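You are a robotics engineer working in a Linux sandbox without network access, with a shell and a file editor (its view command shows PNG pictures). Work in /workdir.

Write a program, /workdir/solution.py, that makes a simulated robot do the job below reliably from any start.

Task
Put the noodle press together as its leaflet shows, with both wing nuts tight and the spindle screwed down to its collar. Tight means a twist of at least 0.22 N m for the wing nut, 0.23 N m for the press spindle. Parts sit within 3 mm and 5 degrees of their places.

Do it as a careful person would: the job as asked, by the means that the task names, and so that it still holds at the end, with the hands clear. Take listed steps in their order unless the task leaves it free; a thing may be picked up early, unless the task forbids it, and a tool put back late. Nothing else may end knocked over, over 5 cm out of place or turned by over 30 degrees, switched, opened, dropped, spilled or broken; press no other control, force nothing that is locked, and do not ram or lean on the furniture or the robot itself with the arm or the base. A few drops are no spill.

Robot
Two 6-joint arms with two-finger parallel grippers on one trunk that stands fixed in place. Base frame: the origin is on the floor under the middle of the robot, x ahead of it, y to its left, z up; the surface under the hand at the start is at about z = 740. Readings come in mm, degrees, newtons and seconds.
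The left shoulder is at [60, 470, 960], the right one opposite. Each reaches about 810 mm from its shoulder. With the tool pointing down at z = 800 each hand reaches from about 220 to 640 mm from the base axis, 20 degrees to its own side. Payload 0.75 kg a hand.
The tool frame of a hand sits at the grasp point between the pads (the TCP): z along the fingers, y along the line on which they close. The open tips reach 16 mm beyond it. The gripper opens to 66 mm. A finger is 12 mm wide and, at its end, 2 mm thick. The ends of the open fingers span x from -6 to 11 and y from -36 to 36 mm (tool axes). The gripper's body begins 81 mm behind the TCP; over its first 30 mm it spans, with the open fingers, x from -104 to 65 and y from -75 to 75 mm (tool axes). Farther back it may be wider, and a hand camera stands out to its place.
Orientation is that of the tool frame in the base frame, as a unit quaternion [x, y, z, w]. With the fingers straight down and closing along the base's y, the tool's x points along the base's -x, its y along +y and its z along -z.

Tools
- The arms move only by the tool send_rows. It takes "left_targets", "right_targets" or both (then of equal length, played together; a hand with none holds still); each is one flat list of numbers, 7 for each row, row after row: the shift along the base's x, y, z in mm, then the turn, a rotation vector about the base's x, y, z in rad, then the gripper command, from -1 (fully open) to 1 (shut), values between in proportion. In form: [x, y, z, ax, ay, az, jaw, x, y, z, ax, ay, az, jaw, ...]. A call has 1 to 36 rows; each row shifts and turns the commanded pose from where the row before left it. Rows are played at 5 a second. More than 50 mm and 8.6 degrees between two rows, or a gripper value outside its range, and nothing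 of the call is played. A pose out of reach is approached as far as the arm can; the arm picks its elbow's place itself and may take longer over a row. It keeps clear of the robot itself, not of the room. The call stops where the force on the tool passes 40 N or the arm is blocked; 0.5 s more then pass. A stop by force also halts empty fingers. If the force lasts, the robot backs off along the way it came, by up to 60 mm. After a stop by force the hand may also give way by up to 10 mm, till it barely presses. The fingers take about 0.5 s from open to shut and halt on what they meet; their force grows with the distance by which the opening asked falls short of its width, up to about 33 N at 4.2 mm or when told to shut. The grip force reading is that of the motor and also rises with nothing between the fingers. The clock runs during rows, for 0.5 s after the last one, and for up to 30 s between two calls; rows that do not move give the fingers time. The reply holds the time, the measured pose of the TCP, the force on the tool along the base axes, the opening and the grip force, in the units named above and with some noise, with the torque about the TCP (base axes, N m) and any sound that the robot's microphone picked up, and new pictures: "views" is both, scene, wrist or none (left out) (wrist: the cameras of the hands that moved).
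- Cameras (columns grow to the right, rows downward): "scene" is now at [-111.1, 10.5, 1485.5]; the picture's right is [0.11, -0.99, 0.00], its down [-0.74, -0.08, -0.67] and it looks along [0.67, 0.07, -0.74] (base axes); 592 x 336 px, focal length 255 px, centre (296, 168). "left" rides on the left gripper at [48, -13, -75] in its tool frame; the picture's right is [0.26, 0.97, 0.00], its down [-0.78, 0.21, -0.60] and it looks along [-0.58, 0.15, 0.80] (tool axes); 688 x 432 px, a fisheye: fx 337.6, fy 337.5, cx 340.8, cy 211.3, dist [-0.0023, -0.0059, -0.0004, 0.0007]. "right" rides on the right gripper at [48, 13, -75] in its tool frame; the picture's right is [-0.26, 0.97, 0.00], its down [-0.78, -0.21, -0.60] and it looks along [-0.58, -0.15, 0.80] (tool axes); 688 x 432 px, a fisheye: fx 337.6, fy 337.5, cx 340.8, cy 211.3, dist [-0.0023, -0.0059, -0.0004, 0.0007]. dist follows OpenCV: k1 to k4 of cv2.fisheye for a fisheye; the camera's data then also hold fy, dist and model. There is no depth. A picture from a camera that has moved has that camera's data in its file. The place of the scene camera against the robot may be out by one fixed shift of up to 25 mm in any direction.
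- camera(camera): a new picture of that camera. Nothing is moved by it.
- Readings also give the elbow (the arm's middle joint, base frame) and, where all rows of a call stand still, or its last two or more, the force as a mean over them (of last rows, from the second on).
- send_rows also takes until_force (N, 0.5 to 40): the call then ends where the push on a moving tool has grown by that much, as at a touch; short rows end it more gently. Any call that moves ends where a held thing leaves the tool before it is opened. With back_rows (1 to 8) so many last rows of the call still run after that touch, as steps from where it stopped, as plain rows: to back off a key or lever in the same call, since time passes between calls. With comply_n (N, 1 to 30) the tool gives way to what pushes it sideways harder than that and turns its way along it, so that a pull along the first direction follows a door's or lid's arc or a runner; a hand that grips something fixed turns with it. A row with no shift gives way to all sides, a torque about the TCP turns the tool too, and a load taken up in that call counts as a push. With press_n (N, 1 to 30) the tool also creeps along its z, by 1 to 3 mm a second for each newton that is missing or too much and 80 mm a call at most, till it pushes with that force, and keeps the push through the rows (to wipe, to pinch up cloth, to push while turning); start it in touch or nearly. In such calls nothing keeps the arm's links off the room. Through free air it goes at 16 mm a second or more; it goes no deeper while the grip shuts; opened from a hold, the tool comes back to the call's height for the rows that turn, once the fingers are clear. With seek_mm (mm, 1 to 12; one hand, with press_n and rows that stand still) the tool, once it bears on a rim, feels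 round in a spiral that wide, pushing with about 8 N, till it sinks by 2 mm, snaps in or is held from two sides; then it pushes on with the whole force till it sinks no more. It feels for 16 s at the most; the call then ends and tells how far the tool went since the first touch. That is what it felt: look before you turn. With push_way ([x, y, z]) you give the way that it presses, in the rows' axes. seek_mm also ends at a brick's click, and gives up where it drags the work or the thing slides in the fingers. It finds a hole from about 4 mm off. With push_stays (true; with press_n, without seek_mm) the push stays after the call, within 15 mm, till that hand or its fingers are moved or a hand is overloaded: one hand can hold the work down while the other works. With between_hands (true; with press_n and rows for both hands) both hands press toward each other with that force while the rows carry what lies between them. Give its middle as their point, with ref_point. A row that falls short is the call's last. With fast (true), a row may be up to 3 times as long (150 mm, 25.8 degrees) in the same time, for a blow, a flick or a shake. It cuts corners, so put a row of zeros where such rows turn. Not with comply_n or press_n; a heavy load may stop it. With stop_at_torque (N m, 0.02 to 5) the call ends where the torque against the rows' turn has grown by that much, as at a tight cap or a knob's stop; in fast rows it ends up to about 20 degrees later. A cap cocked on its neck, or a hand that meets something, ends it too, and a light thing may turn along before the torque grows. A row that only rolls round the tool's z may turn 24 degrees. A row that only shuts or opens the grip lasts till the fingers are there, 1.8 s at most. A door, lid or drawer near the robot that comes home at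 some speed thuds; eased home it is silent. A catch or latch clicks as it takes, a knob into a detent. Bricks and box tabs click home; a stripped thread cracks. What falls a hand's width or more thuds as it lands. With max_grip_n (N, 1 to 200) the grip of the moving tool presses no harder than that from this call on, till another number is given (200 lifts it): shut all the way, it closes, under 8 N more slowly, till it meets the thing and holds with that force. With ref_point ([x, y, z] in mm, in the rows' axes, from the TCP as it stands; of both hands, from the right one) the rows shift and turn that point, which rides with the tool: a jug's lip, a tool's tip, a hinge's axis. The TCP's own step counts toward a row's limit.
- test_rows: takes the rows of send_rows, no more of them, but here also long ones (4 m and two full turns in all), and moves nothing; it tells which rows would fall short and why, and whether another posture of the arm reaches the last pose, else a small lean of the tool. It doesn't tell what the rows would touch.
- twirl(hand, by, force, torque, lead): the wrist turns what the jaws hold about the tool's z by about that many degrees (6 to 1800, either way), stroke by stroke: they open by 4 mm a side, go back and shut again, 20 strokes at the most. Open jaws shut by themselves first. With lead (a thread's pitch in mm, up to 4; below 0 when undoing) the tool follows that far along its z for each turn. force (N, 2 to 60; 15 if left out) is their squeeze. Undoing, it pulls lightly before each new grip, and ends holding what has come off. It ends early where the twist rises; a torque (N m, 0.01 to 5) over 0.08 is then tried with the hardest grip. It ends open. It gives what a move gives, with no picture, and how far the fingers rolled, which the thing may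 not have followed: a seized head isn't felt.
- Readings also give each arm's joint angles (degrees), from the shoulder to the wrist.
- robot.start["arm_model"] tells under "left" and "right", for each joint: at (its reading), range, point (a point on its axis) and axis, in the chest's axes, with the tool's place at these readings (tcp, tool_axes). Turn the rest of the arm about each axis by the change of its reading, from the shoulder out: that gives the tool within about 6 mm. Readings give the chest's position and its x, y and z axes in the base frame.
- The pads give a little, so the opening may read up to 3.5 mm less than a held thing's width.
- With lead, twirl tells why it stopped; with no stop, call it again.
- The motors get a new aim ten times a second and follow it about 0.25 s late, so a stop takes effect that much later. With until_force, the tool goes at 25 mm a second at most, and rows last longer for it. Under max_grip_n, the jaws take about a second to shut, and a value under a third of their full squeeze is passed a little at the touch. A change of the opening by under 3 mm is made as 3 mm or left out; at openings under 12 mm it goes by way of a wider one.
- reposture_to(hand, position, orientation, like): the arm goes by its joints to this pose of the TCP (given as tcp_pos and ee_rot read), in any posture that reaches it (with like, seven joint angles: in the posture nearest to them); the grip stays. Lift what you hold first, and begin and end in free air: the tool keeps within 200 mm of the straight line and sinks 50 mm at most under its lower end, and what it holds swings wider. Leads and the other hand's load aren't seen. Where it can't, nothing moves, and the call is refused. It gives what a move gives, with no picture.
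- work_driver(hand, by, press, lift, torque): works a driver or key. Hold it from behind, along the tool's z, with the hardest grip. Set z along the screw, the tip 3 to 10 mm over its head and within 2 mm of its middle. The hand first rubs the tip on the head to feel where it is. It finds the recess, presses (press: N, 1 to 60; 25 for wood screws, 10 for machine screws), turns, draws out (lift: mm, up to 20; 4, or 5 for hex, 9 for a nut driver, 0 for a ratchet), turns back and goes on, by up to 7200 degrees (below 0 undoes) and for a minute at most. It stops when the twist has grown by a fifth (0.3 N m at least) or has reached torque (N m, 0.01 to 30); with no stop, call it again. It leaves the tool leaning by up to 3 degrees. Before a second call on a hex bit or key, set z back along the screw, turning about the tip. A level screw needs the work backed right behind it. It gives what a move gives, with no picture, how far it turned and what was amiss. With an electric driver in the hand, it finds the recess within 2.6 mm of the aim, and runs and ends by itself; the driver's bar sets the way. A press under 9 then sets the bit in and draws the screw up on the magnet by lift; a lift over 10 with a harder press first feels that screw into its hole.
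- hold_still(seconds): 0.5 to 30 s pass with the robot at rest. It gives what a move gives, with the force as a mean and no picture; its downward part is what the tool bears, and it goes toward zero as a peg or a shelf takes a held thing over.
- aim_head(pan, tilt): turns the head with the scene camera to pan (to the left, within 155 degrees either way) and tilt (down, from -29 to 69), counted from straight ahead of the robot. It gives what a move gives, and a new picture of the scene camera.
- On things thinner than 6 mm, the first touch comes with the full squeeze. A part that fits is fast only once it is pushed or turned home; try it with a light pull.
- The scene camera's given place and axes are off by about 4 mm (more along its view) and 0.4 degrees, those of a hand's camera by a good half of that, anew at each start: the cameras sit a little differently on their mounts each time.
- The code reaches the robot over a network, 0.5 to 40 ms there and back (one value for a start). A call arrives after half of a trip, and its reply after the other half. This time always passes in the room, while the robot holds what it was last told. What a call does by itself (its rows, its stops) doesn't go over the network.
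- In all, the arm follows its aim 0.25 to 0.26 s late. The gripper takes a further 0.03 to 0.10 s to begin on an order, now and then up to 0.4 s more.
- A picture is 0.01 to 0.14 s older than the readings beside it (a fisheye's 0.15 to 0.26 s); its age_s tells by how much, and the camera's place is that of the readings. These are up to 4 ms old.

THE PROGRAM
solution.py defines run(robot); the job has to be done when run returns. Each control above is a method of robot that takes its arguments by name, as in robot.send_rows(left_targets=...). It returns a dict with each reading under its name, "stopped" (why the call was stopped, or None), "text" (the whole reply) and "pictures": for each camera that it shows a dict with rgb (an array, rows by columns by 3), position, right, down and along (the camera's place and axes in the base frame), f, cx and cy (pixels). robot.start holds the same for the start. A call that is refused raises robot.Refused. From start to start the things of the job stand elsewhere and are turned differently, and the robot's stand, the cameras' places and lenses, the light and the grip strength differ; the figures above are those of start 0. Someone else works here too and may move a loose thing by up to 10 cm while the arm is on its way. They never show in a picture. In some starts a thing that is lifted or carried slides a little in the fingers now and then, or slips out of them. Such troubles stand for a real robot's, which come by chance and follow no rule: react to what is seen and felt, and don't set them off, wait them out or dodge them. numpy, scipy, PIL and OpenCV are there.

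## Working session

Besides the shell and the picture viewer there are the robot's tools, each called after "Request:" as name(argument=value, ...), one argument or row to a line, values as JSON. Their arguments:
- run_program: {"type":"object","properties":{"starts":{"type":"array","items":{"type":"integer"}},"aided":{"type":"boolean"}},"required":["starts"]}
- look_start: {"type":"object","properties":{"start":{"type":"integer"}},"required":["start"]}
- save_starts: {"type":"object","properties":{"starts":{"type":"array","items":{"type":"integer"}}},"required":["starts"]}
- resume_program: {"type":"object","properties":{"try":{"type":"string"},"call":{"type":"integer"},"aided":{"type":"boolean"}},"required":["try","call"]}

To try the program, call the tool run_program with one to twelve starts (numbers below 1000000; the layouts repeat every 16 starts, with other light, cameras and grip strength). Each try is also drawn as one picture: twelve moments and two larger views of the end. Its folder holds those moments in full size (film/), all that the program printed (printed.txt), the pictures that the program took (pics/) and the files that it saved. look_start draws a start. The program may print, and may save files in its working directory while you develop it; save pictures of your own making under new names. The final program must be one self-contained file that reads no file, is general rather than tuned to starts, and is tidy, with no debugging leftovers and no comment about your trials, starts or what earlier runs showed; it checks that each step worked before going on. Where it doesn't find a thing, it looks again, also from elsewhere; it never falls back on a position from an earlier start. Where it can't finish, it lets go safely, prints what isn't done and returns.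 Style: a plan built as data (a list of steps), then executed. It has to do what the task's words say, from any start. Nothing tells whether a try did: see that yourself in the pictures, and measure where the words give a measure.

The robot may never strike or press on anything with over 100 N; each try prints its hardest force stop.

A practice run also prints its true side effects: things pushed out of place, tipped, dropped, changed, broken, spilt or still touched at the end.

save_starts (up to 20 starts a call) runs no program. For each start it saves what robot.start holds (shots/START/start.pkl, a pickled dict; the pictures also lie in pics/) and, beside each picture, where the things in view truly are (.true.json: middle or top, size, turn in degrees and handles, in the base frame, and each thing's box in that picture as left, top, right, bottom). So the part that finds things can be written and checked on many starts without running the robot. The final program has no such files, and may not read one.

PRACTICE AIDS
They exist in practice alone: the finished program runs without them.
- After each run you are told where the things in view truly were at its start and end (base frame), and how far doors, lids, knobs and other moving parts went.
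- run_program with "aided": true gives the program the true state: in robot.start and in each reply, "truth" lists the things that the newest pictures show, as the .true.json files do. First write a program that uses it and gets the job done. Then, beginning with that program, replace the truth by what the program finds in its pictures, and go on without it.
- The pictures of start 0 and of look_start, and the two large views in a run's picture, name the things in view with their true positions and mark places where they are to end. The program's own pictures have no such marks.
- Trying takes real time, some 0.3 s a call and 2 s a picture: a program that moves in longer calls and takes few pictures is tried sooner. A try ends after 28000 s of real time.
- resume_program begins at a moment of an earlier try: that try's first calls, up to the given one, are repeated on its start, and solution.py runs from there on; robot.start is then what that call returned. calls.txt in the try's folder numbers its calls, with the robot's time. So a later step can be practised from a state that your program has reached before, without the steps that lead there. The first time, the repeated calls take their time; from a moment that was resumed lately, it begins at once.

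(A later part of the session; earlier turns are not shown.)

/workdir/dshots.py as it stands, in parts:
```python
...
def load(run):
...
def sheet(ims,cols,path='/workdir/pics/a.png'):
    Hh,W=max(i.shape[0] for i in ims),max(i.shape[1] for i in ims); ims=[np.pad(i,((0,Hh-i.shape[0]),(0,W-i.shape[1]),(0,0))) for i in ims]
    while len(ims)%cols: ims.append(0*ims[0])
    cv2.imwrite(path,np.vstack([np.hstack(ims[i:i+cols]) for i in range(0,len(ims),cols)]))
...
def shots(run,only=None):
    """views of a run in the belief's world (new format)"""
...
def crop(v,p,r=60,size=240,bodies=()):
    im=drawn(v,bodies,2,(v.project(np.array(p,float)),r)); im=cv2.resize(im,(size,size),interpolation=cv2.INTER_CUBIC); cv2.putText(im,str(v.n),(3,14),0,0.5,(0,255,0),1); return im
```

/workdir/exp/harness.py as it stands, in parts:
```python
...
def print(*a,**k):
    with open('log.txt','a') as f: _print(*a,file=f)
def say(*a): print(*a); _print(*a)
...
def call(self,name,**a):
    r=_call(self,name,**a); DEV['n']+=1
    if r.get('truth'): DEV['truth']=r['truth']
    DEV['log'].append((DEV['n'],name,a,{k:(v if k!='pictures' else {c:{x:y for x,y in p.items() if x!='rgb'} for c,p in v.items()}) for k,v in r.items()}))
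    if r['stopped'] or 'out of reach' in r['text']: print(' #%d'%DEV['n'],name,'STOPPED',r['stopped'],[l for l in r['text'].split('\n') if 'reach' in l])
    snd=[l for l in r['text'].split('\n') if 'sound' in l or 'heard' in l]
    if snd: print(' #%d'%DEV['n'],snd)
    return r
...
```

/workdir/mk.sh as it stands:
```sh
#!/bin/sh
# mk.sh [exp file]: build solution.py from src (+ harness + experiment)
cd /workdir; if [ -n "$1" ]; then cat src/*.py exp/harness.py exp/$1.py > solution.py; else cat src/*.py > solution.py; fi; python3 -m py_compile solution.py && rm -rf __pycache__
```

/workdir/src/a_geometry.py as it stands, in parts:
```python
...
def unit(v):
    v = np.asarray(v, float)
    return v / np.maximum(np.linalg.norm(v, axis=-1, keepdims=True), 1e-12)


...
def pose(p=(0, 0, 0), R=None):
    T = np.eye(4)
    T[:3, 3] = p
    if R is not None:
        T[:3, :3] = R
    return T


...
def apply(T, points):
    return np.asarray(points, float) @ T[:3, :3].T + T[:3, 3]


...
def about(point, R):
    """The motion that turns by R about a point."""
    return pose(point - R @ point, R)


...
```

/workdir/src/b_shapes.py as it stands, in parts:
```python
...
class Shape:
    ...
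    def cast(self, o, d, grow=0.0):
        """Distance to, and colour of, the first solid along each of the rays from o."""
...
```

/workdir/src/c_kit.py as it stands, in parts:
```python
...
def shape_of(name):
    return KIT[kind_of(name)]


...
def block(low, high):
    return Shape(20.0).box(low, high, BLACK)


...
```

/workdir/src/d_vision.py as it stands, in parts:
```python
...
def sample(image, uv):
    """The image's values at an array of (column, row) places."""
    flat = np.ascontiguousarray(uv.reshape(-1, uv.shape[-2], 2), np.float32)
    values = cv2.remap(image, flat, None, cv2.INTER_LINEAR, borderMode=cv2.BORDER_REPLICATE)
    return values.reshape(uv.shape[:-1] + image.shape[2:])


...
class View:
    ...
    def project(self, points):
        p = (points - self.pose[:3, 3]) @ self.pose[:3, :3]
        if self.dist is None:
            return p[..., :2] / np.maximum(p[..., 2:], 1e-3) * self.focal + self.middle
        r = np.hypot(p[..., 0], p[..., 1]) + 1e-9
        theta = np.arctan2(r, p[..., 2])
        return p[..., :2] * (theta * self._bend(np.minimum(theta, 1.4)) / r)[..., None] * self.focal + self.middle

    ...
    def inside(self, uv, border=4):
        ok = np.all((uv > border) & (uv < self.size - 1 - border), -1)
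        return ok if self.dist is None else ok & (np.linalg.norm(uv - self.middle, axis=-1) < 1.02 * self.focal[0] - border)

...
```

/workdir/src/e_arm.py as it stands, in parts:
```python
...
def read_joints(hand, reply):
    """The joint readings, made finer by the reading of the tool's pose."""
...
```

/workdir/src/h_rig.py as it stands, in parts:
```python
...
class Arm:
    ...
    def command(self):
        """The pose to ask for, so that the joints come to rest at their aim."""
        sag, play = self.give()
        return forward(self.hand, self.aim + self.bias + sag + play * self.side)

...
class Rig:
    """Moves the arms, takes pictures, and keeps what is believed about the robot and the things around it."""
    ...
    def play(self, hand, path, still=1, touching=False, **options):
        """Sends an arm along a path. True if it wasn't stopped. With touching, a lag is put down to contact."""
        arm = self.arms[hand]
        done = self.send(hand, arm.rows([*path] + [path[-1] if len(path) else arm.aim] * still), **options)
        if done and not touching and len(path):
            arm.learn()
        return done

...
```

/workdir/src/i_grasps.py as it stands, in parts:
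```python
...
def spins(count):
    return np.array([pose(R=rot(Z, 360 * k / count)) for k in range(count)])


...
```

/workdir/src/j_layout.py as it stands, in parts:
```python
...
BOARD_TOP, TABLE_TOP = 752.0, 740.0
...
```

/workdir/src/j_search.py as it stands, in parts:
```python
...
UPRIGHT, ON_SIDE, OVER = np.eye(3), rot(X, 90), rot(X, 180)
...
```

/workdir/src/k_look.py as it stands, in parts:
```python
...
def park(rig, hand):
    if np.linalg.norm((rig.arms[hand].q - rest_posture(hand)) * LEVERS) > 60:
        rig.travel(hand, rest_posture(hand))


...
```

View /workdir/pics/a.png

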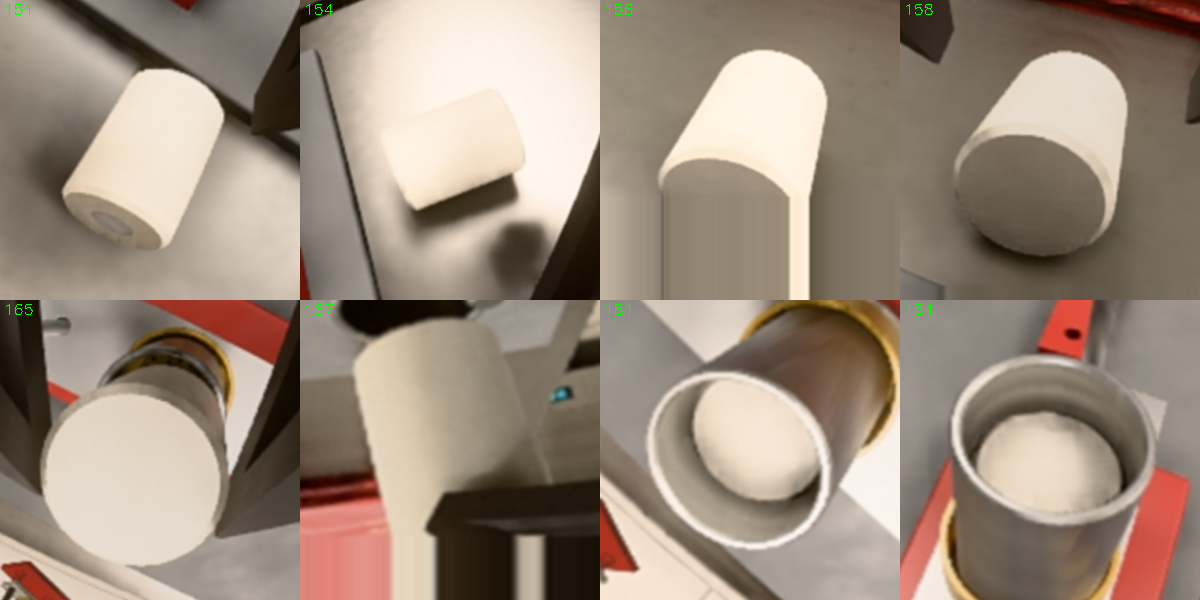

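```bash
cd /workdir && cat > t1.py <<'EOF'
exec(open('/workdir/dshots.py').read())
def stat(v,T):
    c=apply(T,58*Z); eye=v.pose[:3,3]; facing=unit(eye-c)@T[:3,2]; circle=spins(16)[:,:3,0]
    pts=apply(T,58*Z+np.vstack([2.5*circle,4.5*circle,11.5*circle,14*circle])); uv=v.project(pts)
    if facing<0.25 or not v.inside(uv).all() or np.linalg.norm(eye-c)>330: return None
    d=v.cast([(shape_of(n),P) for n,P in v.things.items() if n!='piston']+v.blockers,unit(pts-eye))[0]
    if (d<np.linalg.norm(pts-eye,axis=1)).mean()>0.1: return None
    s=sample(v.rgb,uv[None])[0]; a,b=np.median(s[:32],0),np.median(s[32:],0)
    return facing,np.linalg.norm(eye-c),np.log(b/a),b
for run in ('034_start10','034_start11','034_start13','034_start14'):
    V=shots(run); k=0
    for n,v in V.items():
        if 'piston' not in v.things or (run[-2:]=='11' and n>190): continue
        for e,T in (('top',v.things['piston']),('bot',v.things['piston']@about(29*Z,OVER))):
            s=stat(v,T)
            if s and k<11: k+=1; print(run[-2:],n,e,'f%.2f d%.0f'%s[:2],(100*s[2]).round(),s[3].round())
EOF
python3 t1.py
```

```text
10 53 top f0.76 d231 [-0. -0. -0.] [254. 254. 254.]
10 147 top f0.82 d143 [18. 15. 11.] [255. 254. 241.]
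10 150 top f0.93 d141 [9. 6. 4.] [254. 255. 247.]
10 168 bot f0.37 d154 [4. 4. 4.] [168. 167. 152.]
10 174 top f0.64 d112 [90. 70. 57.] [121. 120. 105.]
10 181 top f0.80 d90 [18. 15. 16.] [255. 255. 249.]
10 195 top f0.85 d171 [ -3.  -6. -13.] [197. 194. 177.]
10 198 top f0.84 d167 [-13. -15. -20.] [222. 219. 202.]
10 255 top f0.95 d266 [-10. -13. -20.] [199. 195. 179.]
10 262 top f0.84 d153 [ 1. -1. -6.] [160. 163. 153.]
10 267 top f0.84 d153 [ -6.  -8. -14.] [168. 170. 159.]
11 151 bot f0.36 d160 [-0. -1.  0.] [154. 137. 116.]
11 158 top f0.75 d112 [2. 2. 2.] [102.  90.  75.]
11 165 top f0.91 d98 [0. 0. 0.] [229. 218. 203.]
11 181 top f0.85 d168 [-5. -6. -7.] [235. 218. 197.]
11 184 top f0.84 d163 [-14. -16. -18.] [206. 188. 168.]
13 158 top f0.82 d145 [32. 29. 26.] [255. 254. 254.]
13 161 top f0.81 d138 [29. 26. 20.] [255. 255. 251.]
13 164 top f0.99 d138 [17. 14.  8.] [248. 248. 243.]
13 166 top f0.98 d106 [17. 14.  8.] [249. 250. 245.]
13 172 top f0.97 d86 [85. 82. 75.] [231. 234. 229.]
13 203 top f0.85 d160 [ -7. -10. -17.] [209. 210. 207.]
13 206 top f0.84 d156 [11.  8.  2.] [227. 227. 223.]
13 244 top f0.97 d255 [21. 18. 11.] [206. 206. 202.]
13 262 top f0.97 d254 [20. 16.  9.] [202. 201. 197.]
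14 30 top f0.41 d242 [ 1.  0. -2.] [226. 226. 220.]
14 110 top f0.70 d199 [8. 6. 5.] [255. 255. 247.]
14 141 top f0.82 d144 [ 5.  3. -2.] [244. 243. 231.]
14 144 top f0.93 d185 [ 1. -0. -4.] [239. 237. 229.]
14 165 top f0.34 d158 [1. 1. 1.] [191. 190. 175.]
14 170 top f0.76 d112 [85. 78. 71.] [245. 241. 221.]
14 176 top f0.91 d96 [ 1. -0. -5.] [252. 252. 237.]
14 188 top f0.85 d164 [ -2.  -3. -10.] [249. 248. 230.]
14 191 top f0.85 d163 [-0. -2. -8.] [246. 247. 229.]
14 273 top f0.91 d179 [ -8. -10. -17.] [189. 189. 176.]
14 337 top f0.92 d181 [ -9. -11. -17.] [213. 212. 198.]
```

```bash
cd /workdir && cat > t1.py <<'EOF'
exec(open('/workdir/dshots.py').read())
ims=[]
for st,L in (('10',(53,147,150,174,181,195,262)),('14',(110,141,144,165,176,188,191)),('13',(158,164,203,206)),('11',(165,181,184))):
    V=shots('034_start'+st,L)
    for n in L:
        v=V[n]; c=apply(v.things['piston'],58*Z); ims.append(crop(v,c,26*337/np.linalg.norm(c-v.pose[:3,3]),170))
sheet(ims,7)
EOF
rm -f pics/a.png; python3 t1.py
```

```text
(no output)
```

View /workdir/pics/a.png

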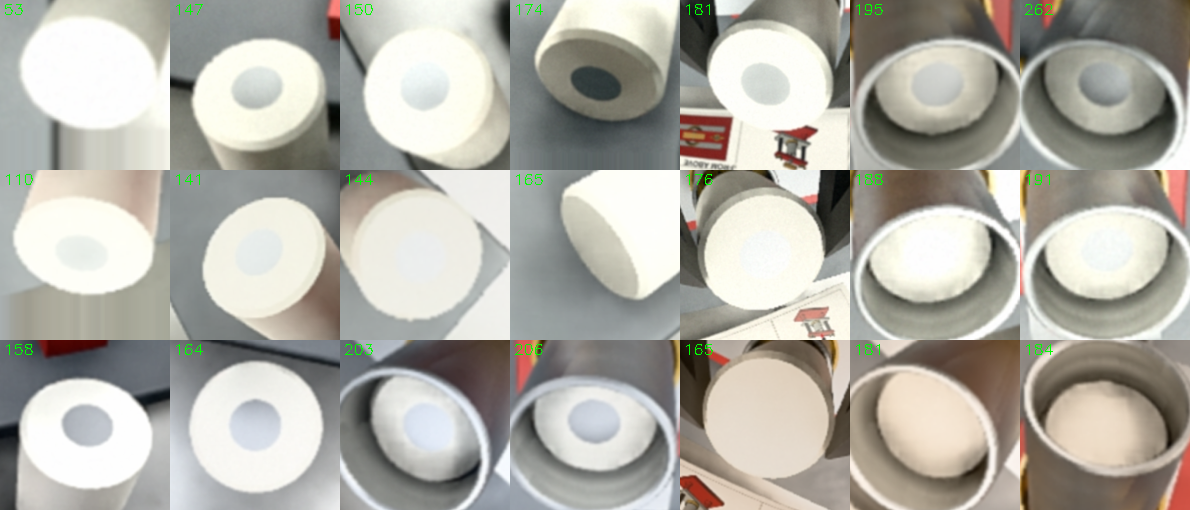

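```bash
cd /workdir && cat > t1.py <<'EOF'
exec(open('/workdir/dshots.py').read())
def mark(v,T):
    c=apply(T,58*Z); eye=v.pose[:3,3]; facing=unit(eye-c)@T[:3,2]; circle=spins(24)[:,:3,0]
    pts=apply(T,58*Z+10*circle); uv=v.project(pts)
    if facing<0.3 or not v.inside(uv).all() or np.linalg.norm(eye-c)>230: return None
    d=v.cast([(shape_of(n),P) for n,P in v.things.items() if n!='piston']+v.blockers,unit(pts-eye))[0]
    if (d<np.linalg.norm(pts-eye,axis=1)).mean()>0.1: return None
    shifts=np.array([(x,y,58) for x in range(-4,5) for y in range(-4,5)])[:,None]
    inner,outer=(np.log(sample(v.rgb,v.project(apply(T,shifts+r*circle)))+5) for r in (6,9.5))
    step=np.median(outer-inner,1)
    return facing,np.linalg.norm(eye-c),np.abs(step.mean(1)).max(),(step[:,0]-step[:,2]).max(),np.exp(outer.mean())
for run in ('034_start10','034_start11','034_start13','034_start14'):
    V=shots(run); k=0; L=[]
    for n,v in V.items():
        if 'piston' not in v.things or (run[-2:]=='11' and n>190) or n>280: continue
        for e,T in (('top',v.things['piston']),('bot',v.things['piston']@about(29*Z,OVER))):
            s=mark(v,T)
            if s: L.append('%d%s f%.1f lum%.3f hue%.3f'%(n,e,s[0],s[2],s[3]))
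    print(run[-2:],' | '.join(L))
EOF
python3 t1.py
```

```text
10 147top f0.8 lum0.180 hue0.068 | 150top f0.9 lum0.069 hue0.057 | 168bot f0.4 lum0.043 hue0.013 | 174top f0.6 lum0.702 hue0.336 | 181top f0.8 lum0.146 hue0.027 | 195top f0.9 lum0.062 hue0.089 | 198top f0.8 lum0.112 hue0.068 | 262top f0.8 lum0.137 hue0.093 | 267top f0.8 lum0.125 hue0.088 | 269top f0.8 lum0.122 hue0.090 | 271top f0.8 lum0.121 hue0.091
11 151bot f0.4 lum0.034 hue0.021 | 158top f0.7 lum0.025 hue0.007 | 165top f0.9 lum0.003 hue0.004 | 181top f0.8 lum0.042 hue0.018 | 184top f0.8 lum0.093 hue0.017
13 158top f0.8 lum0.292 hue0.067 | 161top f0.8 lum0.256 hue0.082 | 164top f1.0 lum0.135 hue0.098 | 166top f1.0 lum0.143 hue0.102 | 172top f1.0 lum0.780 hue0.099 | 203top f0.8 lum0.071 hue0.100 | 206top f0.8 lum0.133 hue0.094
14 110top f0.7 lum0.051 hue0.025 | 141top f0.8 lum0.024 hue0.067 | 144top f0.9 lum0.010 hue0.045 | 165top f0.3 lum0.016 hue0.004 | 170top f0.8 lum0.783 hue0.134 | 176top f0.9 lum0.013 hue0.054 | 188top f0.8 lum0.029 hue0.047 | 191top f0.9 lum0.027 hue0.061 | 273top f0.9 lum0.085 hue0.080
```

```bash
cd /workdir && awk '/=== STEP 11/,/=== END 11/' runs/034_start13/log.txt | grep -v "look\|settle\|glide\|stir" | cut -c1-130 | awk 'NR<=95'
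```

```text
=== STEP 11 screw the second wing nut tight
    hunt nut right 87/0.58[ 640 -278  759] -4/0.27[ 597 -238  761] (4s)
    lay nut right at[ 632 -275  761] t91 err[ 1.  -1.1  1.1] y-154 t90 dz2.5 
    examine nut right True (5s)
    plan_carry PLAN nut right r 5.8 VIA[475 -84 761] pt[0 4 6] w12 take 20/-155 put 40/-90 (6s)
    take width 14.6 grip off [ 3.1  0.  -2.5] [0.  0.7 0. ] 
    lay nut right at[465 -90 761] t90 err[ 0.8 -0.2  1.1] y-100 t90 dz2.8 
    examine nut right True 
    plan_carry PLAN nut right r 1.5 fall0 pt[ 0 -6 16] w39 take 48/177 put 42/-155 
    take width 38.5 grip off [ 0.7  0.  -3.8] [0.  0.6 0. ] 
    line_up [ 0.2  0.1 12.6] [-0.1 -0.2  0. ] doubt 0.70 
    enter False feel=False off [-0.4  2.1  5.1] [-0.5 -0.2 -0.1] 
    line_up [ 0.3  0.  13.2] [ 0.   0.1 -0.2] doubt 0.77 
    enter True feel=False off [ 0.6  0.  -1.1] [-1.5 -0.3 -0.5] 
    lower [ 0.6  0.  -1.1] [-1.5 -0.3 -0.5] 
    seen_in_seat nut right [ 0.2 -0.2 -1.1] [-0.1 -0.6 99.5] at[507  20 964] t0 err[ 0.4  0.2 -0.9] y101 t0 
    approach right tilt 28 roll -54.9 tq 0.03 w66 tool [ 0.4 -0.6 -2.3] F[-10. -12.  -3.] 
    engage True roll -54.9 tq 0.02 w29 tool [ 0.3 -0.4 -0.9] F[-2. -2. -3.] 
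      roll True roll 124.8 tq 0.17 w28 tool [ 0.1 -1.3 -0.2] F[4. 5. 4.]
    engage True roll -124.8 tq -0.04 w29 tool [ 1.7 -0.7  5.5] F[7. 6. 3.] 
 #677 send_rows STOPPED stopped in row 32 (right hand): the torque grew by the amount asked; the commanded pose is now the measure
      roll False roll 94.0 tq -0.02 w30 tool [  9.5 -13.6   4.5] F[7. 7. 6.]
      roll True roll 94.8 tq 0.11 w29 tool [ 11.1 -12.7   6.2] F[ -7. -12.  -3.]
      roll True roll 96.2 tq 0.15 w30 tool [ 11.4 -12.5   6.2] F[ -9. -14.  -4.]
      roll True roll 97.4 tq 0.17 w30 tool [ 11.4 -12.7   6.2] F[-10. -15.  -4.]
      roll True roll 98.8 tq 0.19 w30 tool [ 11.  -12.8   6. ] F[ -7. -11.  -2.]
      roll True roll 100.3 tq 0.13 w29 tool [ 9.8 -8.   7. ] F[6. 5. 4.]
      roll True roll 101.7 tq 0.07 w29 tool [ 9.5 -8.5  6.6] F[-4. -8. -2.]
      roll True roll 102.7 tq 0.12 w29 tool [ 9.5 -8.3  6.8] F[5. 2. 3.]
      roll True roll 124.8 tq 0.25 w30 tool [  7.9 -11.    4.4] F[3. 0. 7.]
    engage True roll -125.0 tq -0.05 w29 tool [ 1.6  0.2 -6.4] F[12. 14.  2.] 
 #690 send_rows STOPPED stopped in row 35 (right hand): the torque grew by the amount asked; the commanded pose is now the measure
      roll False roll 115.8 tq -0.08 w37 tool [ 7.2 -9.2  9.3] F[-7. -8. -3.]
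      roll True roll 116.7 tq 0.11 w29 tool [ 9.1 -6.9 10.1] F[ 4. -1.  5.]
      roll True roll 117.7 tq 0.14 w29 tool [ 9.2 -6.8  9.9] F[ 7.  3. 10.]
      roll True roll 119.2 tq 0.12 w29 tool [ 9.1 -7.1  9.8] F[ 2. -2.  6.]
      roll True roll 120.1 tq 0.18 w29 tool [ 9.3 -7.3  9.8] F[ 2. -1.  7.]
      roll True roll 121.6 tq 0.09 w29 tool [ 9.3 -7.6  9.8] F[ 2. -1.  5.]
      roll True roll 123.0 tq 0.16 w29 tool [ 9.4 -7.7  9.6] F[ 1. -1.  8.]
      roll True roll 124.2 tq 0.13 w29 tool [ 9.  -8.1  9.4] F[ -8. -12.   2.]
      roll True roll 124.3 tq 0.13 w29 tool [ 9.  -8.   9.5] F[ -7. -12.   1.]
    engage True roll -125.8 tq 0.08 w29 tool [ 0.1 -1.1 -0.3] F[-2. -2. -1.] 
      roll True roll 124.6 tq 0.11 w28 tool [ 2.1 -2.7 -0.3] F[-2. -4.  1.]
    engage True roll -125.5 tq 0.06 w28 tool [ 1.7 -0.  -0.7] F[7. 7. 3.] 
      roll True roll 123.9 tq 0.16 w30 tool [ 1.2 -1.7 -0.5] F[ -9. -11.  -1.]
    engage False roll -125.7 tq 0.07 w30 tool [ 4.5 -5.2 -7.5] F[5. 3. 2.] 
 [11 #715 the nut right didn't become tight]
Setback at 'screw the second wing nut tight': the nut right didn't become tight.
    seen_in_seat nut right [ 0.1  0.2 -4.5] [ -0.   -0.5 159.9] at[508  20 961] t0 err[ 0.9 -0.1 -1.3] y-21 t0 
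    approach right tilt 28 roll -110.4 tq -0.08 w66 tool [ 0.1 -0.1 -2.2] F[-11. -12.  -2.] 
    engage True roll -110.0 tq 0.08 w28 tool [ 3.  -1.7 -2.1] F[8. 8. 2.] 
      roll True roll 124.9 tq 0.20 w30 tool [ 1.6 -2.4  0.1] F[-6. -9. -3.]
    engage True roll -125.0 tq 0.05 w28 tool [ 2.2 -1.4  1. ] F[7. 7. 1.] 
      roll True roll 124.7 tq 0.24 w30 tool [  8.8 -12.7   3.6] F[ 0. -4.  3.]
    engage True roll -124.9 tq 0.07 w29 tool [ 2.4 -0.7  3.6] F[4. 5. 2.] 
      roll True roll 125.0 tq 0.11 w30 tool [ 5.6 -8.2  5.7] F[-11. -15.  -1.]
    engage True roll -125.0 tq 0.07 w29 tool [ 1.5 -0.1 -2.8] F[12. 11.  4.] 
      roll True roll 124.4 tq 0.17 w29 tool [  9.7 -10.6   9.1] F[6. 2. 8.]
    engage True roll -125.2 tq 0.08 w29 tool [0.8 0.1 6.9] F[4. 4. 2.] 
      roll True roll 124.7 tq 0.22 w30 tool [ 0.  -0.9 -0.2] F[6. 7. 7.]
    engage True roll -125.4 tq 0.03 w28 tool [ 0.6 -0.8  4.6] F[-6. -8. -0.] 
      roll True roll 124.5 tq 0.18 w29 tool [ 3.9 -5.2  5.5] F[-3. -5.  0.]
    engage True roll -125.0 tq 0.11 w28 tool [ 0.1 -1.4  0.2] F[-9. -9. -3.] 
      roll True roll 125.1 tq 0.12 w30 tool [ 4.8 -6.2  3.3] F[-5. -9.  2.]
 #760 send_rows STOPPED stopped in row 2 (right hand): the held thing left the tool; the commanded pose is now the measured one []
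    engage False roll -124.0 tq 0.05 w29 tool [ 2.4 -2.2  8.6] F[-4. -6. -0.] 
 [11 #766 the nut right didn't become tight]
Setback at 'screw the second wing nut tight': the nut right didn't become tight.
    seen_in_seat nut right [ 0.  0. -9.] [ -0.4   0.  163. ] at[508  20 956] t0 err[ 1.   0.1 -1.7] y162 t0 
    approach right tilt 28 roll -109.9 tq -0.00 w66 tool [ 0.5 -0.3 -1.6] F[-10. -13.  -3.] 
    engage False roll -110.1 tq 0.07 w29 tool [ 5.7 -7.  -2.8] F[-3. -6. -3.] 
 [11 #782 the nut right didn't become tight]
Setback at 'screw the second wing nut tight': the nut right didn't become tight.
    seen_in_seat nut right [ 0.1 -0.2 -9. ] [ -0.4  -0.1 163. ] at[508  20 956] t0 err[ 0.9  0.3 -1.7] y162 t0 
    approach right tilt 28 roll -110.3 tq -0.05 w66 tool [ 1.1 -0.6 -1.4] F[-7. -8. -1.] 
    engage False roll -110.3 tq 0.10 w29 tool [ 5.2 -7.2 -4.3] F[-6. -8. -3.] 
 [11 #798 the nut right didn't become tight]
Setback at 'screw the second wing nut tight': the nut right didn't become tight.
    seen_in_seat nut right [-0.  -0.2 -8.8] [  0.   -0.2 -17.1] at[508  20 956] t0 err[ 0.9  0.3 -1.6] y162 t0 
    approach right tilt 28 roll -109.9 tq -0.04 w66 tool [-0.3 -0.   0.3] F[13. 14.  2.] 
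    engage True roll -109.9 tq 0.05 w29 tool [ 5.2 -6.2 -0.3] F[-2. -4.  1.] 
 #813 send_rows STOPPED stopped in row 18 (right hand): the torque grew by the amount asked; the commanded pose is now the measure
      roll False roll 5.3 tq -0.08 w29 tool [ 2.9  1.7 12.3] F[ 9. 10.  6.]
      roll True roll 5.8 tq 0.11 w30 tool [ 2.3 -0.1  9.4] F[7. 6. 4.]
      roll True roll 7.1 tq 0.12 w29 tool [ 1.8 -1.8  6.7] F[-5. -8. -3.]
      roll True roll 8.4 tq 0.08 w29 tool [ 1.9 -2.9  5.7] F[3. 2. 2.]
      roll True roll 9.8 tq 0.10 w29 tool [ 1.8 -3.3  3.1] F[7. 7. 3.]
      roll True roll 11.2 tq 0.06 w29 tool [ 1.4 -3.7 -1. ] F[8. 8. 2.]
      roll True roll 12.7 tq 0.12 w29 tool [ 0.3 -4.9  0.2] F[ -8. -10.  -4.]
      roll True roll 13.7 tq 0.07 w29 tool [ 1.  -4.5  2.7] F[-7. -8. -1.]
 #821 send_rows STOPPED stopped in row 8 (right hand): the torque grew by the amount asked; the commanded pose is now the measured
      roll False roll 50.9 tq -0.06 w30 tool [-5.2 -5.7 -3.2] F[6. 6. 4.]
      roll True roll 51.2 tq 0.27 w31 tool [-4.7 -4.7 -2.7] F[-20. -22.  -6.]
      roll True roll 52.3 tq 0.43 w32 tool [-4.6 -4.5 -2.7] F[-7. -9.  1.]
      roll True roll 53.4 tq 0.47 w32 tool [-4.5 -4.4 -2.8] F[-3. -3.  5.]
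```

```bash
cd /workdir && cat src/e_arm.py
```

```text
# ---------------------------------------------------------------- kinematics
HANDS = ("left", "right")
UPPER_ARM, FOREARM, TOOL = np.array([59.5, 0, 300.0]), 300.0, 199.8
JOINT_LOW = np.radians([-175, -104, 2, -175, -105, -175])
JOINT_HIGH = np.radians([175, 70, 178, 175, 126, 175])


def shoulder(hand):
    return np.array([60, 470 if hand == "left" else -470, 960.0])


def turns(axis, angles):
    """Rotation matrices about a base axis (1 for y, 2 for z)."""
    i, j = (axis + 1) % 3, (axis + 2) % 3
    R = np.zeros(np.shape(angles) + (3, 3))
    R[..., axis, axis] = 1
    R[..., i, i] = R[..., j, j] = np.cos(angles)
    R[..., j, i] = np.sin(angles)
    R[..., i, j] = -R[..., j, i]
    return R


def links(hand, q):
    """Poses of the forearm (at the elbow) and of the tool, for joints q (... x 6, rad, base frame's sense)."""
    q = np.asarray(q)
    upper = turns(2, q[..., 0]) @ turns(1, q[..., 1])
    fore = upper @ turns(1, q[..., 2]) @ turns(2, q[..., 3])
    forearm, tool = np.zeros((2,) + q.shape[:-1] + (4, 4))
    forearm[..., :3, :3], forearm[..., :3, 3] = fore, shoulder(hand) + upper @ UPPER_ARM
    tool[..., :3, :3] = fore @ turns(1, q[..., 4]) @ turns(2, q[..., 5])
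    tool[..., :3, 3] = forearm[..., :3, 3] + FOREARM * fore[..., 2] + TOOL * tool[..., :3, 2]
    forearm[..., 3, 3] = tool[..., 3, 3] = 1
    return forearm, tool


def forward(hand, q):
    return links(hand, q)[1]


def inverse(hand, T):
    """Joints for tool poses T, with the wrist bent forward. Out of reach, the elbow comes out straight."""
    w = T[..., :3, 3] - TOOL * T[..., :3, 2] - shoulder(hand)
    out, up = np.hypot(w[..., 0], w[..., 1]), w[..., 2]
    length, crank = np.linalg.norm(UPPER_ARM), np.arctan2(UPPER_ARM[0], UPPER_ARM[2])
    bend = np.arccos(np.clip((out ** 2 + up ** 2 - length ** 2 - FOREARM ** 2) / (2 * length * FOREARM), -1, 1))
    q0 = np.arctan2(w[..., 1], w[..., 0])
    q1 = np.arctan2(out, up) - np.arctan2(FOREARM * np.sin(bend), length + FOREARM * np.cos(bend)) - crank
    q2 = bend + crank
    R = np.swapaxes(turns(2, q0) @ turns(1, q1 + q2), -1, -2) @ T[..., :3, :3]
    return np.stack([q0, q1, q2, np.arctan2(R[..., 1, 2], R[..., 0, 2]), np.arccos(np.clip(R[..., 2, 2], -1, 1)),
                     np.arctan2(R[..., 2, 1], -R[..., 2, 0])], -1)


def difference(A, B):
    """The shift and turn, in base axes, from pose B to pose A."""
    return np.r_[A[:3, 3] - B[:3, 3], rotvec(A[:3, :3] @ B[:3, :3].T)]


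def jacobian(hand, q):
    moved = forward(hand, q + 1e-4 * np.eye(6))
    here = forward(hand, q)
    return np.array([difference(T, here) for T in moved]).T / 1e-4


def read_joints(hand, reply):
    """The joint readings, made finer by the reading of the tool's pose."""
    q = np.radians(np.array(reply[hand + "_joint angles"])[[0, 1, 3, 4, 5, 6]])
    q *= [1, 1, 1, 1, 1, 1] if hand == "right" else [-1, 1, 1, -1, 1, -1]
    read = pose(reply[hand + "_tcp_pos"], Rotation.from_quat(reply[hand + "_ee_rot"]).as_matrix())
    weight = np.r_[[1 / 0.1] * 3, [1 / 0.0007] * 3]
    J = weight[:, None] * jacobian(hand, q)
    return q + np.linalg.solve(J.T @ J + np.eye(6) / 0.0005 ** 2, J.T @ (weight * difference(read, forward(hand, q))))
```

```bash
cd /workdir && cat > t1.py <<'EOF'
exec(open('/workdir/dshots.py').read())
import sys
L=pickle.load(open('/workdir/runs/%s/log.pkl'%sys.argv[1],'rb')); h=sys.argv[2]; lo,hi=int(sys.argv[3]),int(sys.argv[4])
print([n for n,nm,a,r in L if r['stopped'] or 'press_n' in a][:30])
np.set_printoptions(precision=2,suppress=True,linewidth=200)
for n,nm,a,r in L:
    if lo<=n<=hi and h+'_targets' in a:
        R=np.reshape(a[h+'_targets'],(-1,7)); q=np.degrees(read_joints(h,r)); t=[x for x in r.get('truth',[]) if x['name']=='wing nut']
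        print(n,len(R),'d',R[:,:3].sum(0),'rot%.1f'%np.degrees(np.linalg.norm(R[:,3:6].sum(0))),'q',q,'tcp',r[h+'_tcp_pos'],'w%.0f'%r[h+'_gripper_width'])
EOF
python3 t1.py 034_start13 right 666 704
```

```text
[572, 677, 690, 760, 813, 821]
667 19 d [178.1 435.  -50.7] rot95.6 q [ 48.71  45.61  35.    -2.9   70.9  -55.11] tcp [494.3, 10.0, 1000.9] w66
668 1 d [0. 0. 0.] rot0.0 q [ 48.71  45.64  34.94  -2.9   70.93 -55.11] tcp [494.3, 10.0, 1000.9] w66
669 10 d [ 9.   3.3 -7.2] rot2.0 q [ 48.57  48.57  33.57  -2.19  68.98 -55.19] tcp [500.7, 18.6, 980.1] w66
670 5 d [ -2.2   9.4 -20.2] rot1.3 q [ 48.71  49.74  32.71  -2.57  69.01 -54.89] tcp [502.0, 20.7, 972.6] w66
671 2 d [ 0.7 -2.3 10. ] rot0.7 q [ 48.74  49.91  32.1   -2.56  69.48 -54.89] tcp [501.7, 20.8, 974.0] w29
672 26 d [0. 0. 0.] rot180.3 q [ 48.53  49.16  33.42  -2.    68.66 124.82] tcp [501.5, 19.8, 975.0] w28
673 2 d [0. 0. 0.] rot12.8 q [ 48.55  49.1   33.58  -1.8   67.98 112.74] tcp [502.0, 21.9, 975.6] w27
674 1 d [0. 0. 0.] rot0.0 q [ 48.56  49.1   33.6   -1.79  68.11 112.51] tcp [501.6, 21.5, 975.3] w66
675 13 d [0. 0. 0.] rot238.0 q [  48.54   49.14   32.71   -2.27   68.58 -124.79] tcp [503.4, 20.8, 980.1] w66
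676 2 d [-0.5  0.1 -2. ] rot0.4 q [  48.54   49.12   32.71   -2.29   68.72 -124.8 ] tcp [503.2, 20.5, 980.1] w29
677 36 d [0. 0. 0.] rot250.4 q [47.28 48.63 33.49 -2.29 69.46 94.04] tcp [511.1, 7.5, 979.1] w30
678 2 d [-11.   14.5   0. ] rot1.4 q [47.23 48.65 33.3  -2.29 69.03 94.79] tcp [512.5, 8.3, 981.0] w29
679 2 d [0. 0. 0.] rot1.3 q [47.32 48.67 33.3  -2.59 68.92 96.23] tcp [512.8, 8.6, 981.0] w30
680 2 d [0. 0. 0.] rot1.3 q [47.31 48.67 33.29 -2.61 69.   97.41] tcp [512.8, 8.3, 980.9] w30
681 2 d [0. 0. 0.] rot1.3 q [47.3  48.67 33.28 -2.52 69.11 98.82] tcp [512.4, 8.3, 980.8] w30
682 2 d [0. 0. 0.] rot1.3 q [ 47.66  48.71  33.3   -2.51  68.2  100.33] tcp [511.2, 13.1, 981.7] w29
683 2 d [0. 0. 0.] rot1.3 q [ 47.65  48.71  33.31  -2.53  68.41 101.74] tcp [510.9, 12.6, 981.3] w29
684 2 d [0. 0. 0.] rot1.3 q [ 47.67  48.7   33.32  -2.53  68.33 102.73] tcp [510.9, 12.8, 981.5] w29
685 5 d [0. 0. 0.] rot21.9 q [ 47.69  49.15  32.52  -2.82  70.   124.83] tcp [509.4, 10.1, 979.0] w30
686 2 d [0. 0. 0.] rot12.8 q [ 47.9   49.11  32.62  -2.4   69.11 112.72] tcp [508.1, 14.4, 980.2] w30
687 1 d [0. 0. 0.] rot0.0 q [ 48.68  49.12  32.6   -2.3   68.5  112.71] tcp [502.6, 22.2, 981.3] w66
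688 13 d [0. 0. 0.] rot238.0 q [  48.7    50.48   29.1    -2.58   71.61 -125.02] tcp [502.4, 20.6, 984.4] w66
689 2 d [-0.3  0.1 -3.6] rot0.4 q [  48.68   50.58   31.99   -2.59   69.19 -124.99] tcp [503.1, 21.3, 967.5] w29
690 36 d [0. 0. 0.] rot250.4 q [ 47.83  48.01  34.21  -2.79  68.31 115.81] tcp [508.6, 11.9, 983.4] w37
691 2 d [-8.9 10.2 -7.9] rot1.6 q [ 47.81  48.12  34.12  -2.68  67.42 116.73] tcp [510.4, 14.2, 984.2] w29
692 2 d [0. 0. 0.] rot1.3 q [ 47.79  48.13  34.15  -2.59  67.34 117.68] tcp [510.5, 14.2, 984.0] w29
693 2 d [0. 0. 0.] rot1.3 q [ 47.78  48.11  34.2   -2.6   67.39 119.21] tcp [510.5, 14.0, 983.9] w29
694 2 d [0. 0. 0.] rot1.3 q [ 47.73  48.11  34.2   -2.51  67.39 120.12] tcp [510.6, 13.8, 983.8] w29
695 2 d [0. 0. 0.] rot1.3 q [ 47.71  48.1   34.19  -2.5   67.48 121.6 ] tcp [510.7, 13.5, 983.9] w29
696 2 d [0. 0. 0.] rot1.3 q [ 47.7   48.1   34.23  -2.51  67.44 122.99] tcp [510.7, 13.3, 983.7] w29
697 2 d [0. 0. 0.] rot1.3 q [ 47.7   48.04  34.33  -2.5   67.53 124.21] tcp [510.4, 13.0, 983.5] w29
698 2 d [0. 0. 0.] rot0.1 q [ 47.7   48.04  34.33  -2.48  67.51 124.29] tcp [510.4, 13.0, 983.5] w29
699 2 d [0. 0. 0.] rot12.8 q [ 47.89  48.05  34.27  -2.32  67.   112.5 ] tcp [509.5, 16.2, 984.7] w28
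700 1 d [0. 0. 0.] rot0.0 q [ 47.57  47.9   34.31  -2.5   67.21 112.53] tcp [512.1, 12.7, 985.8] w66
701 13 d [0. 0. 0.] rot238.0 q [  48.62   48.7    35.02   -1.88   67.23 -125.79] tcp [500.6, 21.1, 971.5] w66
702 2 d [0.2 0.  0.1] rot0.4 q [  48.63   48.68   34.79   -2.35   67.5  -125.76] tcp [501.5, 20.0, 973.0] w29
703 36 d [0. 0. 0.] rot250.4 q [ 48.43  48.88  34.38  -2.4   67.79 124.59] tcp [503.6, 18.5, 973.1] w28
704 2 d [0. 0. 0.] rot12.8 q [ 48.51  48.87  34.38  -2.1   67.59 112.32] tcp [502.6, 20.2, 973.5] w28
```

```bash
cd /workdir && cat > exp/s1.py <<'EOF'
def main(robot):
    rig=Rig(robot); h='right'; arm=rig.arms[h]
    rig.keep_out = [(block((180, -600, 640), (1200, 600, BOARD_TOP + 205)), np.eye(4))]
    q=np.radians([10,42,30,-2,78,0]); 
    def show(tag): say(tag,np.degrees(arm.q).round(2),rig.reply[h+'_tcp_pos'])
    def cone(tag):
        out=[]
        for to in (-125,0,125,0,-125,125):
            rolls=np.linspace(np.degrees(arm.aim[5]),to,14)[1:]
            rig.play(h,[np.r_[arm.aim[:5],np.radians(r)] for r in rolls],touching=True); out.append(np.degrees(arm.q[:5]))
        say(tag,'ptp',np.ptp(out,axis=0).round(2),'mean',np.mean(out,0).round(2))
    park(rig,h); rig.play(h,np.linspace(arm.aim,q,40)); show('there'); cone('exact')
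    r=robot.test_rows(right_targets=[0,0,0,0,0,0,-1]); say(r['text'][:600]); say(list(r.keys()))
    r=robot.test_rows(right_targets=[300,0,0,0,0,0,-1]); say(r['text'][:700])
    for k in range(2):
        rig.play(h,np.linspace(arm.aim,arm.aim+np.radians([6*(-1)**k,-3,3,0,0,-30]),12),until_force=0.5); say(rig.reply['stopped']); show('stopped')
        rig.play(h,np.linspace(arm.aim,np.r_[q[:5],arm.aim[5]],12)); cone('after stop')
    T=arm.command(); j=rig.reply[h+'_joint angles']; show('before'); c0=rig.reply['clock']
    r=rig.call('reposture_to',hand=h,position=T[:3,3].round(1).tolist(),orientation=Rotation.from_matrix(T[:3,:3]).as_quat().tolist(),like=list(j)); say(r['text'][:500],r['clock']-c0); show('repostured')
    arm.asked=pose(T[:3,3].round(1),T[:3,:3]); cone('after reposture')
EOF
./mk.sh s1
```

```text
(no output)
```

Request:
run_program(
  starts=[13],
  aided=true,
)

```text
start 13: the program ran to its end; ended at 107 s after 35 calls; force stops 0; side effects: none; picture: runs/035_start13/film.png
truly, at the start (base frame, mm): cradle plate middle [392.0, 340.0, 759.0], turned -90.0 degrees; noodle die middle [617.0, 261.0, 764.0], turned -11.0 degrees; press barrel middle [583.0, 398.0, 789.0], turned 29.0 degrees; piston middle [509.0, 497.0, 769.0], turned 48.0 degrees; spacer sleeve middle [577.0, -107.0, 807.0], turned -90.0 degrees; spacer sleeve middle [577.0, -157.0, 807.0], turned -90.0 degrees; cross bar middle [482.0, 340.0, 760.0], turned -90.0 degrees; wing nut middle [348.0, -55.0, 761.0], turned -55.0 degrees; press spindle middle [577.0, -215.0, 803.0], turned 0.0 degrees; press base middle [507.0, 90.0, 857.0], turned -90.0 degrees; noodle press board middle [507.0, 90.0, 746.0], turned -90.0 degrees
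truly, at the end (base frame, mm): cradle plate middle [392.0, 340.0, 759.0], turned -90.0 degrees; noodle die middle [617.0, 261.0, 764.0], turned -11.0 degrees; press barrel middle [583.0, 398.0, 789.0], turned 29.0 degrees; piston middle [509.0, 497.0, 769.0], turned 48.0 degrees; spacer sleeve middle [577.0, -107.0, 807.0], turned -90.0 degrees; spacer sleeve middle [577.0, -157.0, 807.0], turned -90.0 degrees; cross bar middle [482.0, 340.0, 760.0], turned -90.0 degrees; wing nut middle [629.0, -276.0, 761.0], turned -154.0 degrees; wing nut middle [348.0, -55.0, 761.0], turned -55.0 degrees; press spindle middle [577.0, -215.0, 803.0], turned 0.0 degrees; drying stand middle [577.0, -165.0, 775.0], turned -90.0 degrees; press base middle [507.0, 90.0, 857.0], turned -90.0 degrees; noodle press board middle [507.0, 90.0, 746.0], turned -90.0 degrees
there [ 9.58 42.52 29.38 -2.18 78.56 -0.78] [682.8, -372.5, 1060.4]
exact ptp [0.08 0.49 2.03 0.59 1.15] mean [ 9.52 42.45 31.08 -2.32 77.08]
every row is in reach
['stopped', 'text', 'every row is in reach', 'truth', 'pictures']
right hand would fall short: row 1 (row 1: the arm is stretched; short by 289.0 mm and 0.0 degrees; no clear posture reaches the last pose from here)
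stopped in row 2 (right hand): the force on the tool changed by as much as was asked; the commanded pose now lies on the row's line, as far along as the tool got
stopped [  9.5   42.21  31.14  -2.    77.56 125.  ] [682.6, -372.7, 1053.8]
after stop ptp [0.06 1.92 4.7  1.4  3.4 ] mean [10.17 42.16 27.52 -1.92 78.84]
stopped in row 2 (right hand): the force on the tool changed by as much as was asked; the commanded pose now lies on the row's line, as far along as the tool got
stopped [ 10.18  41.59  29.6   -2.12  77.4  124.81] [683.0, -365.4, 1071.2]
after stop ptp [0.06 0.57 0.78 0.68 0.83] mean [ 9.92 43.52 29.47 -1.62 79.32]
before [  9.93  43.3   29.8   -1.61  79.3  125.31] [680.2, -367.0, 1047.7]
clock: 87.1
left_tcp_pos: [318.8, 334.0, 1010.6]
left_ee_rot: [0.001, 1.0, 0.004, -0.008]
left_contact_force: [0.2, -0.5, -0.1]
left_wrist_torque: [0.07, 0.06, -0.04]
left_gripper_width: 66.0
left_grasp_force: 0.1
left_joint angles: [27.7, -11.0, 0.0, 111.7, 0.0, 80.4, 27.6]
left_elbow: [61.1, 469.0, 1265.9]
right_tcp_pos: [682.0, -367.0, 1045.4]
right_ee_rot: [0.821, 0.517, 0.217, 0.104]
right_contact_force: [10.4, 3.0, 3.3]
right_wrist_torque: [-0.03, 0.1, -0.05]
right_gripper_width: 66.0
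righ 0.6999999999999886
repostured [  9.9   43.42  30.12  -1.59  78.61 125.41] [682.0, -367.0, 1045.4]
after reposture ptp [0.04 0.25 1.47 0.19 1.31] mean [ 9.89 43.23 30.73 -1.63 78.69]
real 73 s, cpu 1, calls 33
```

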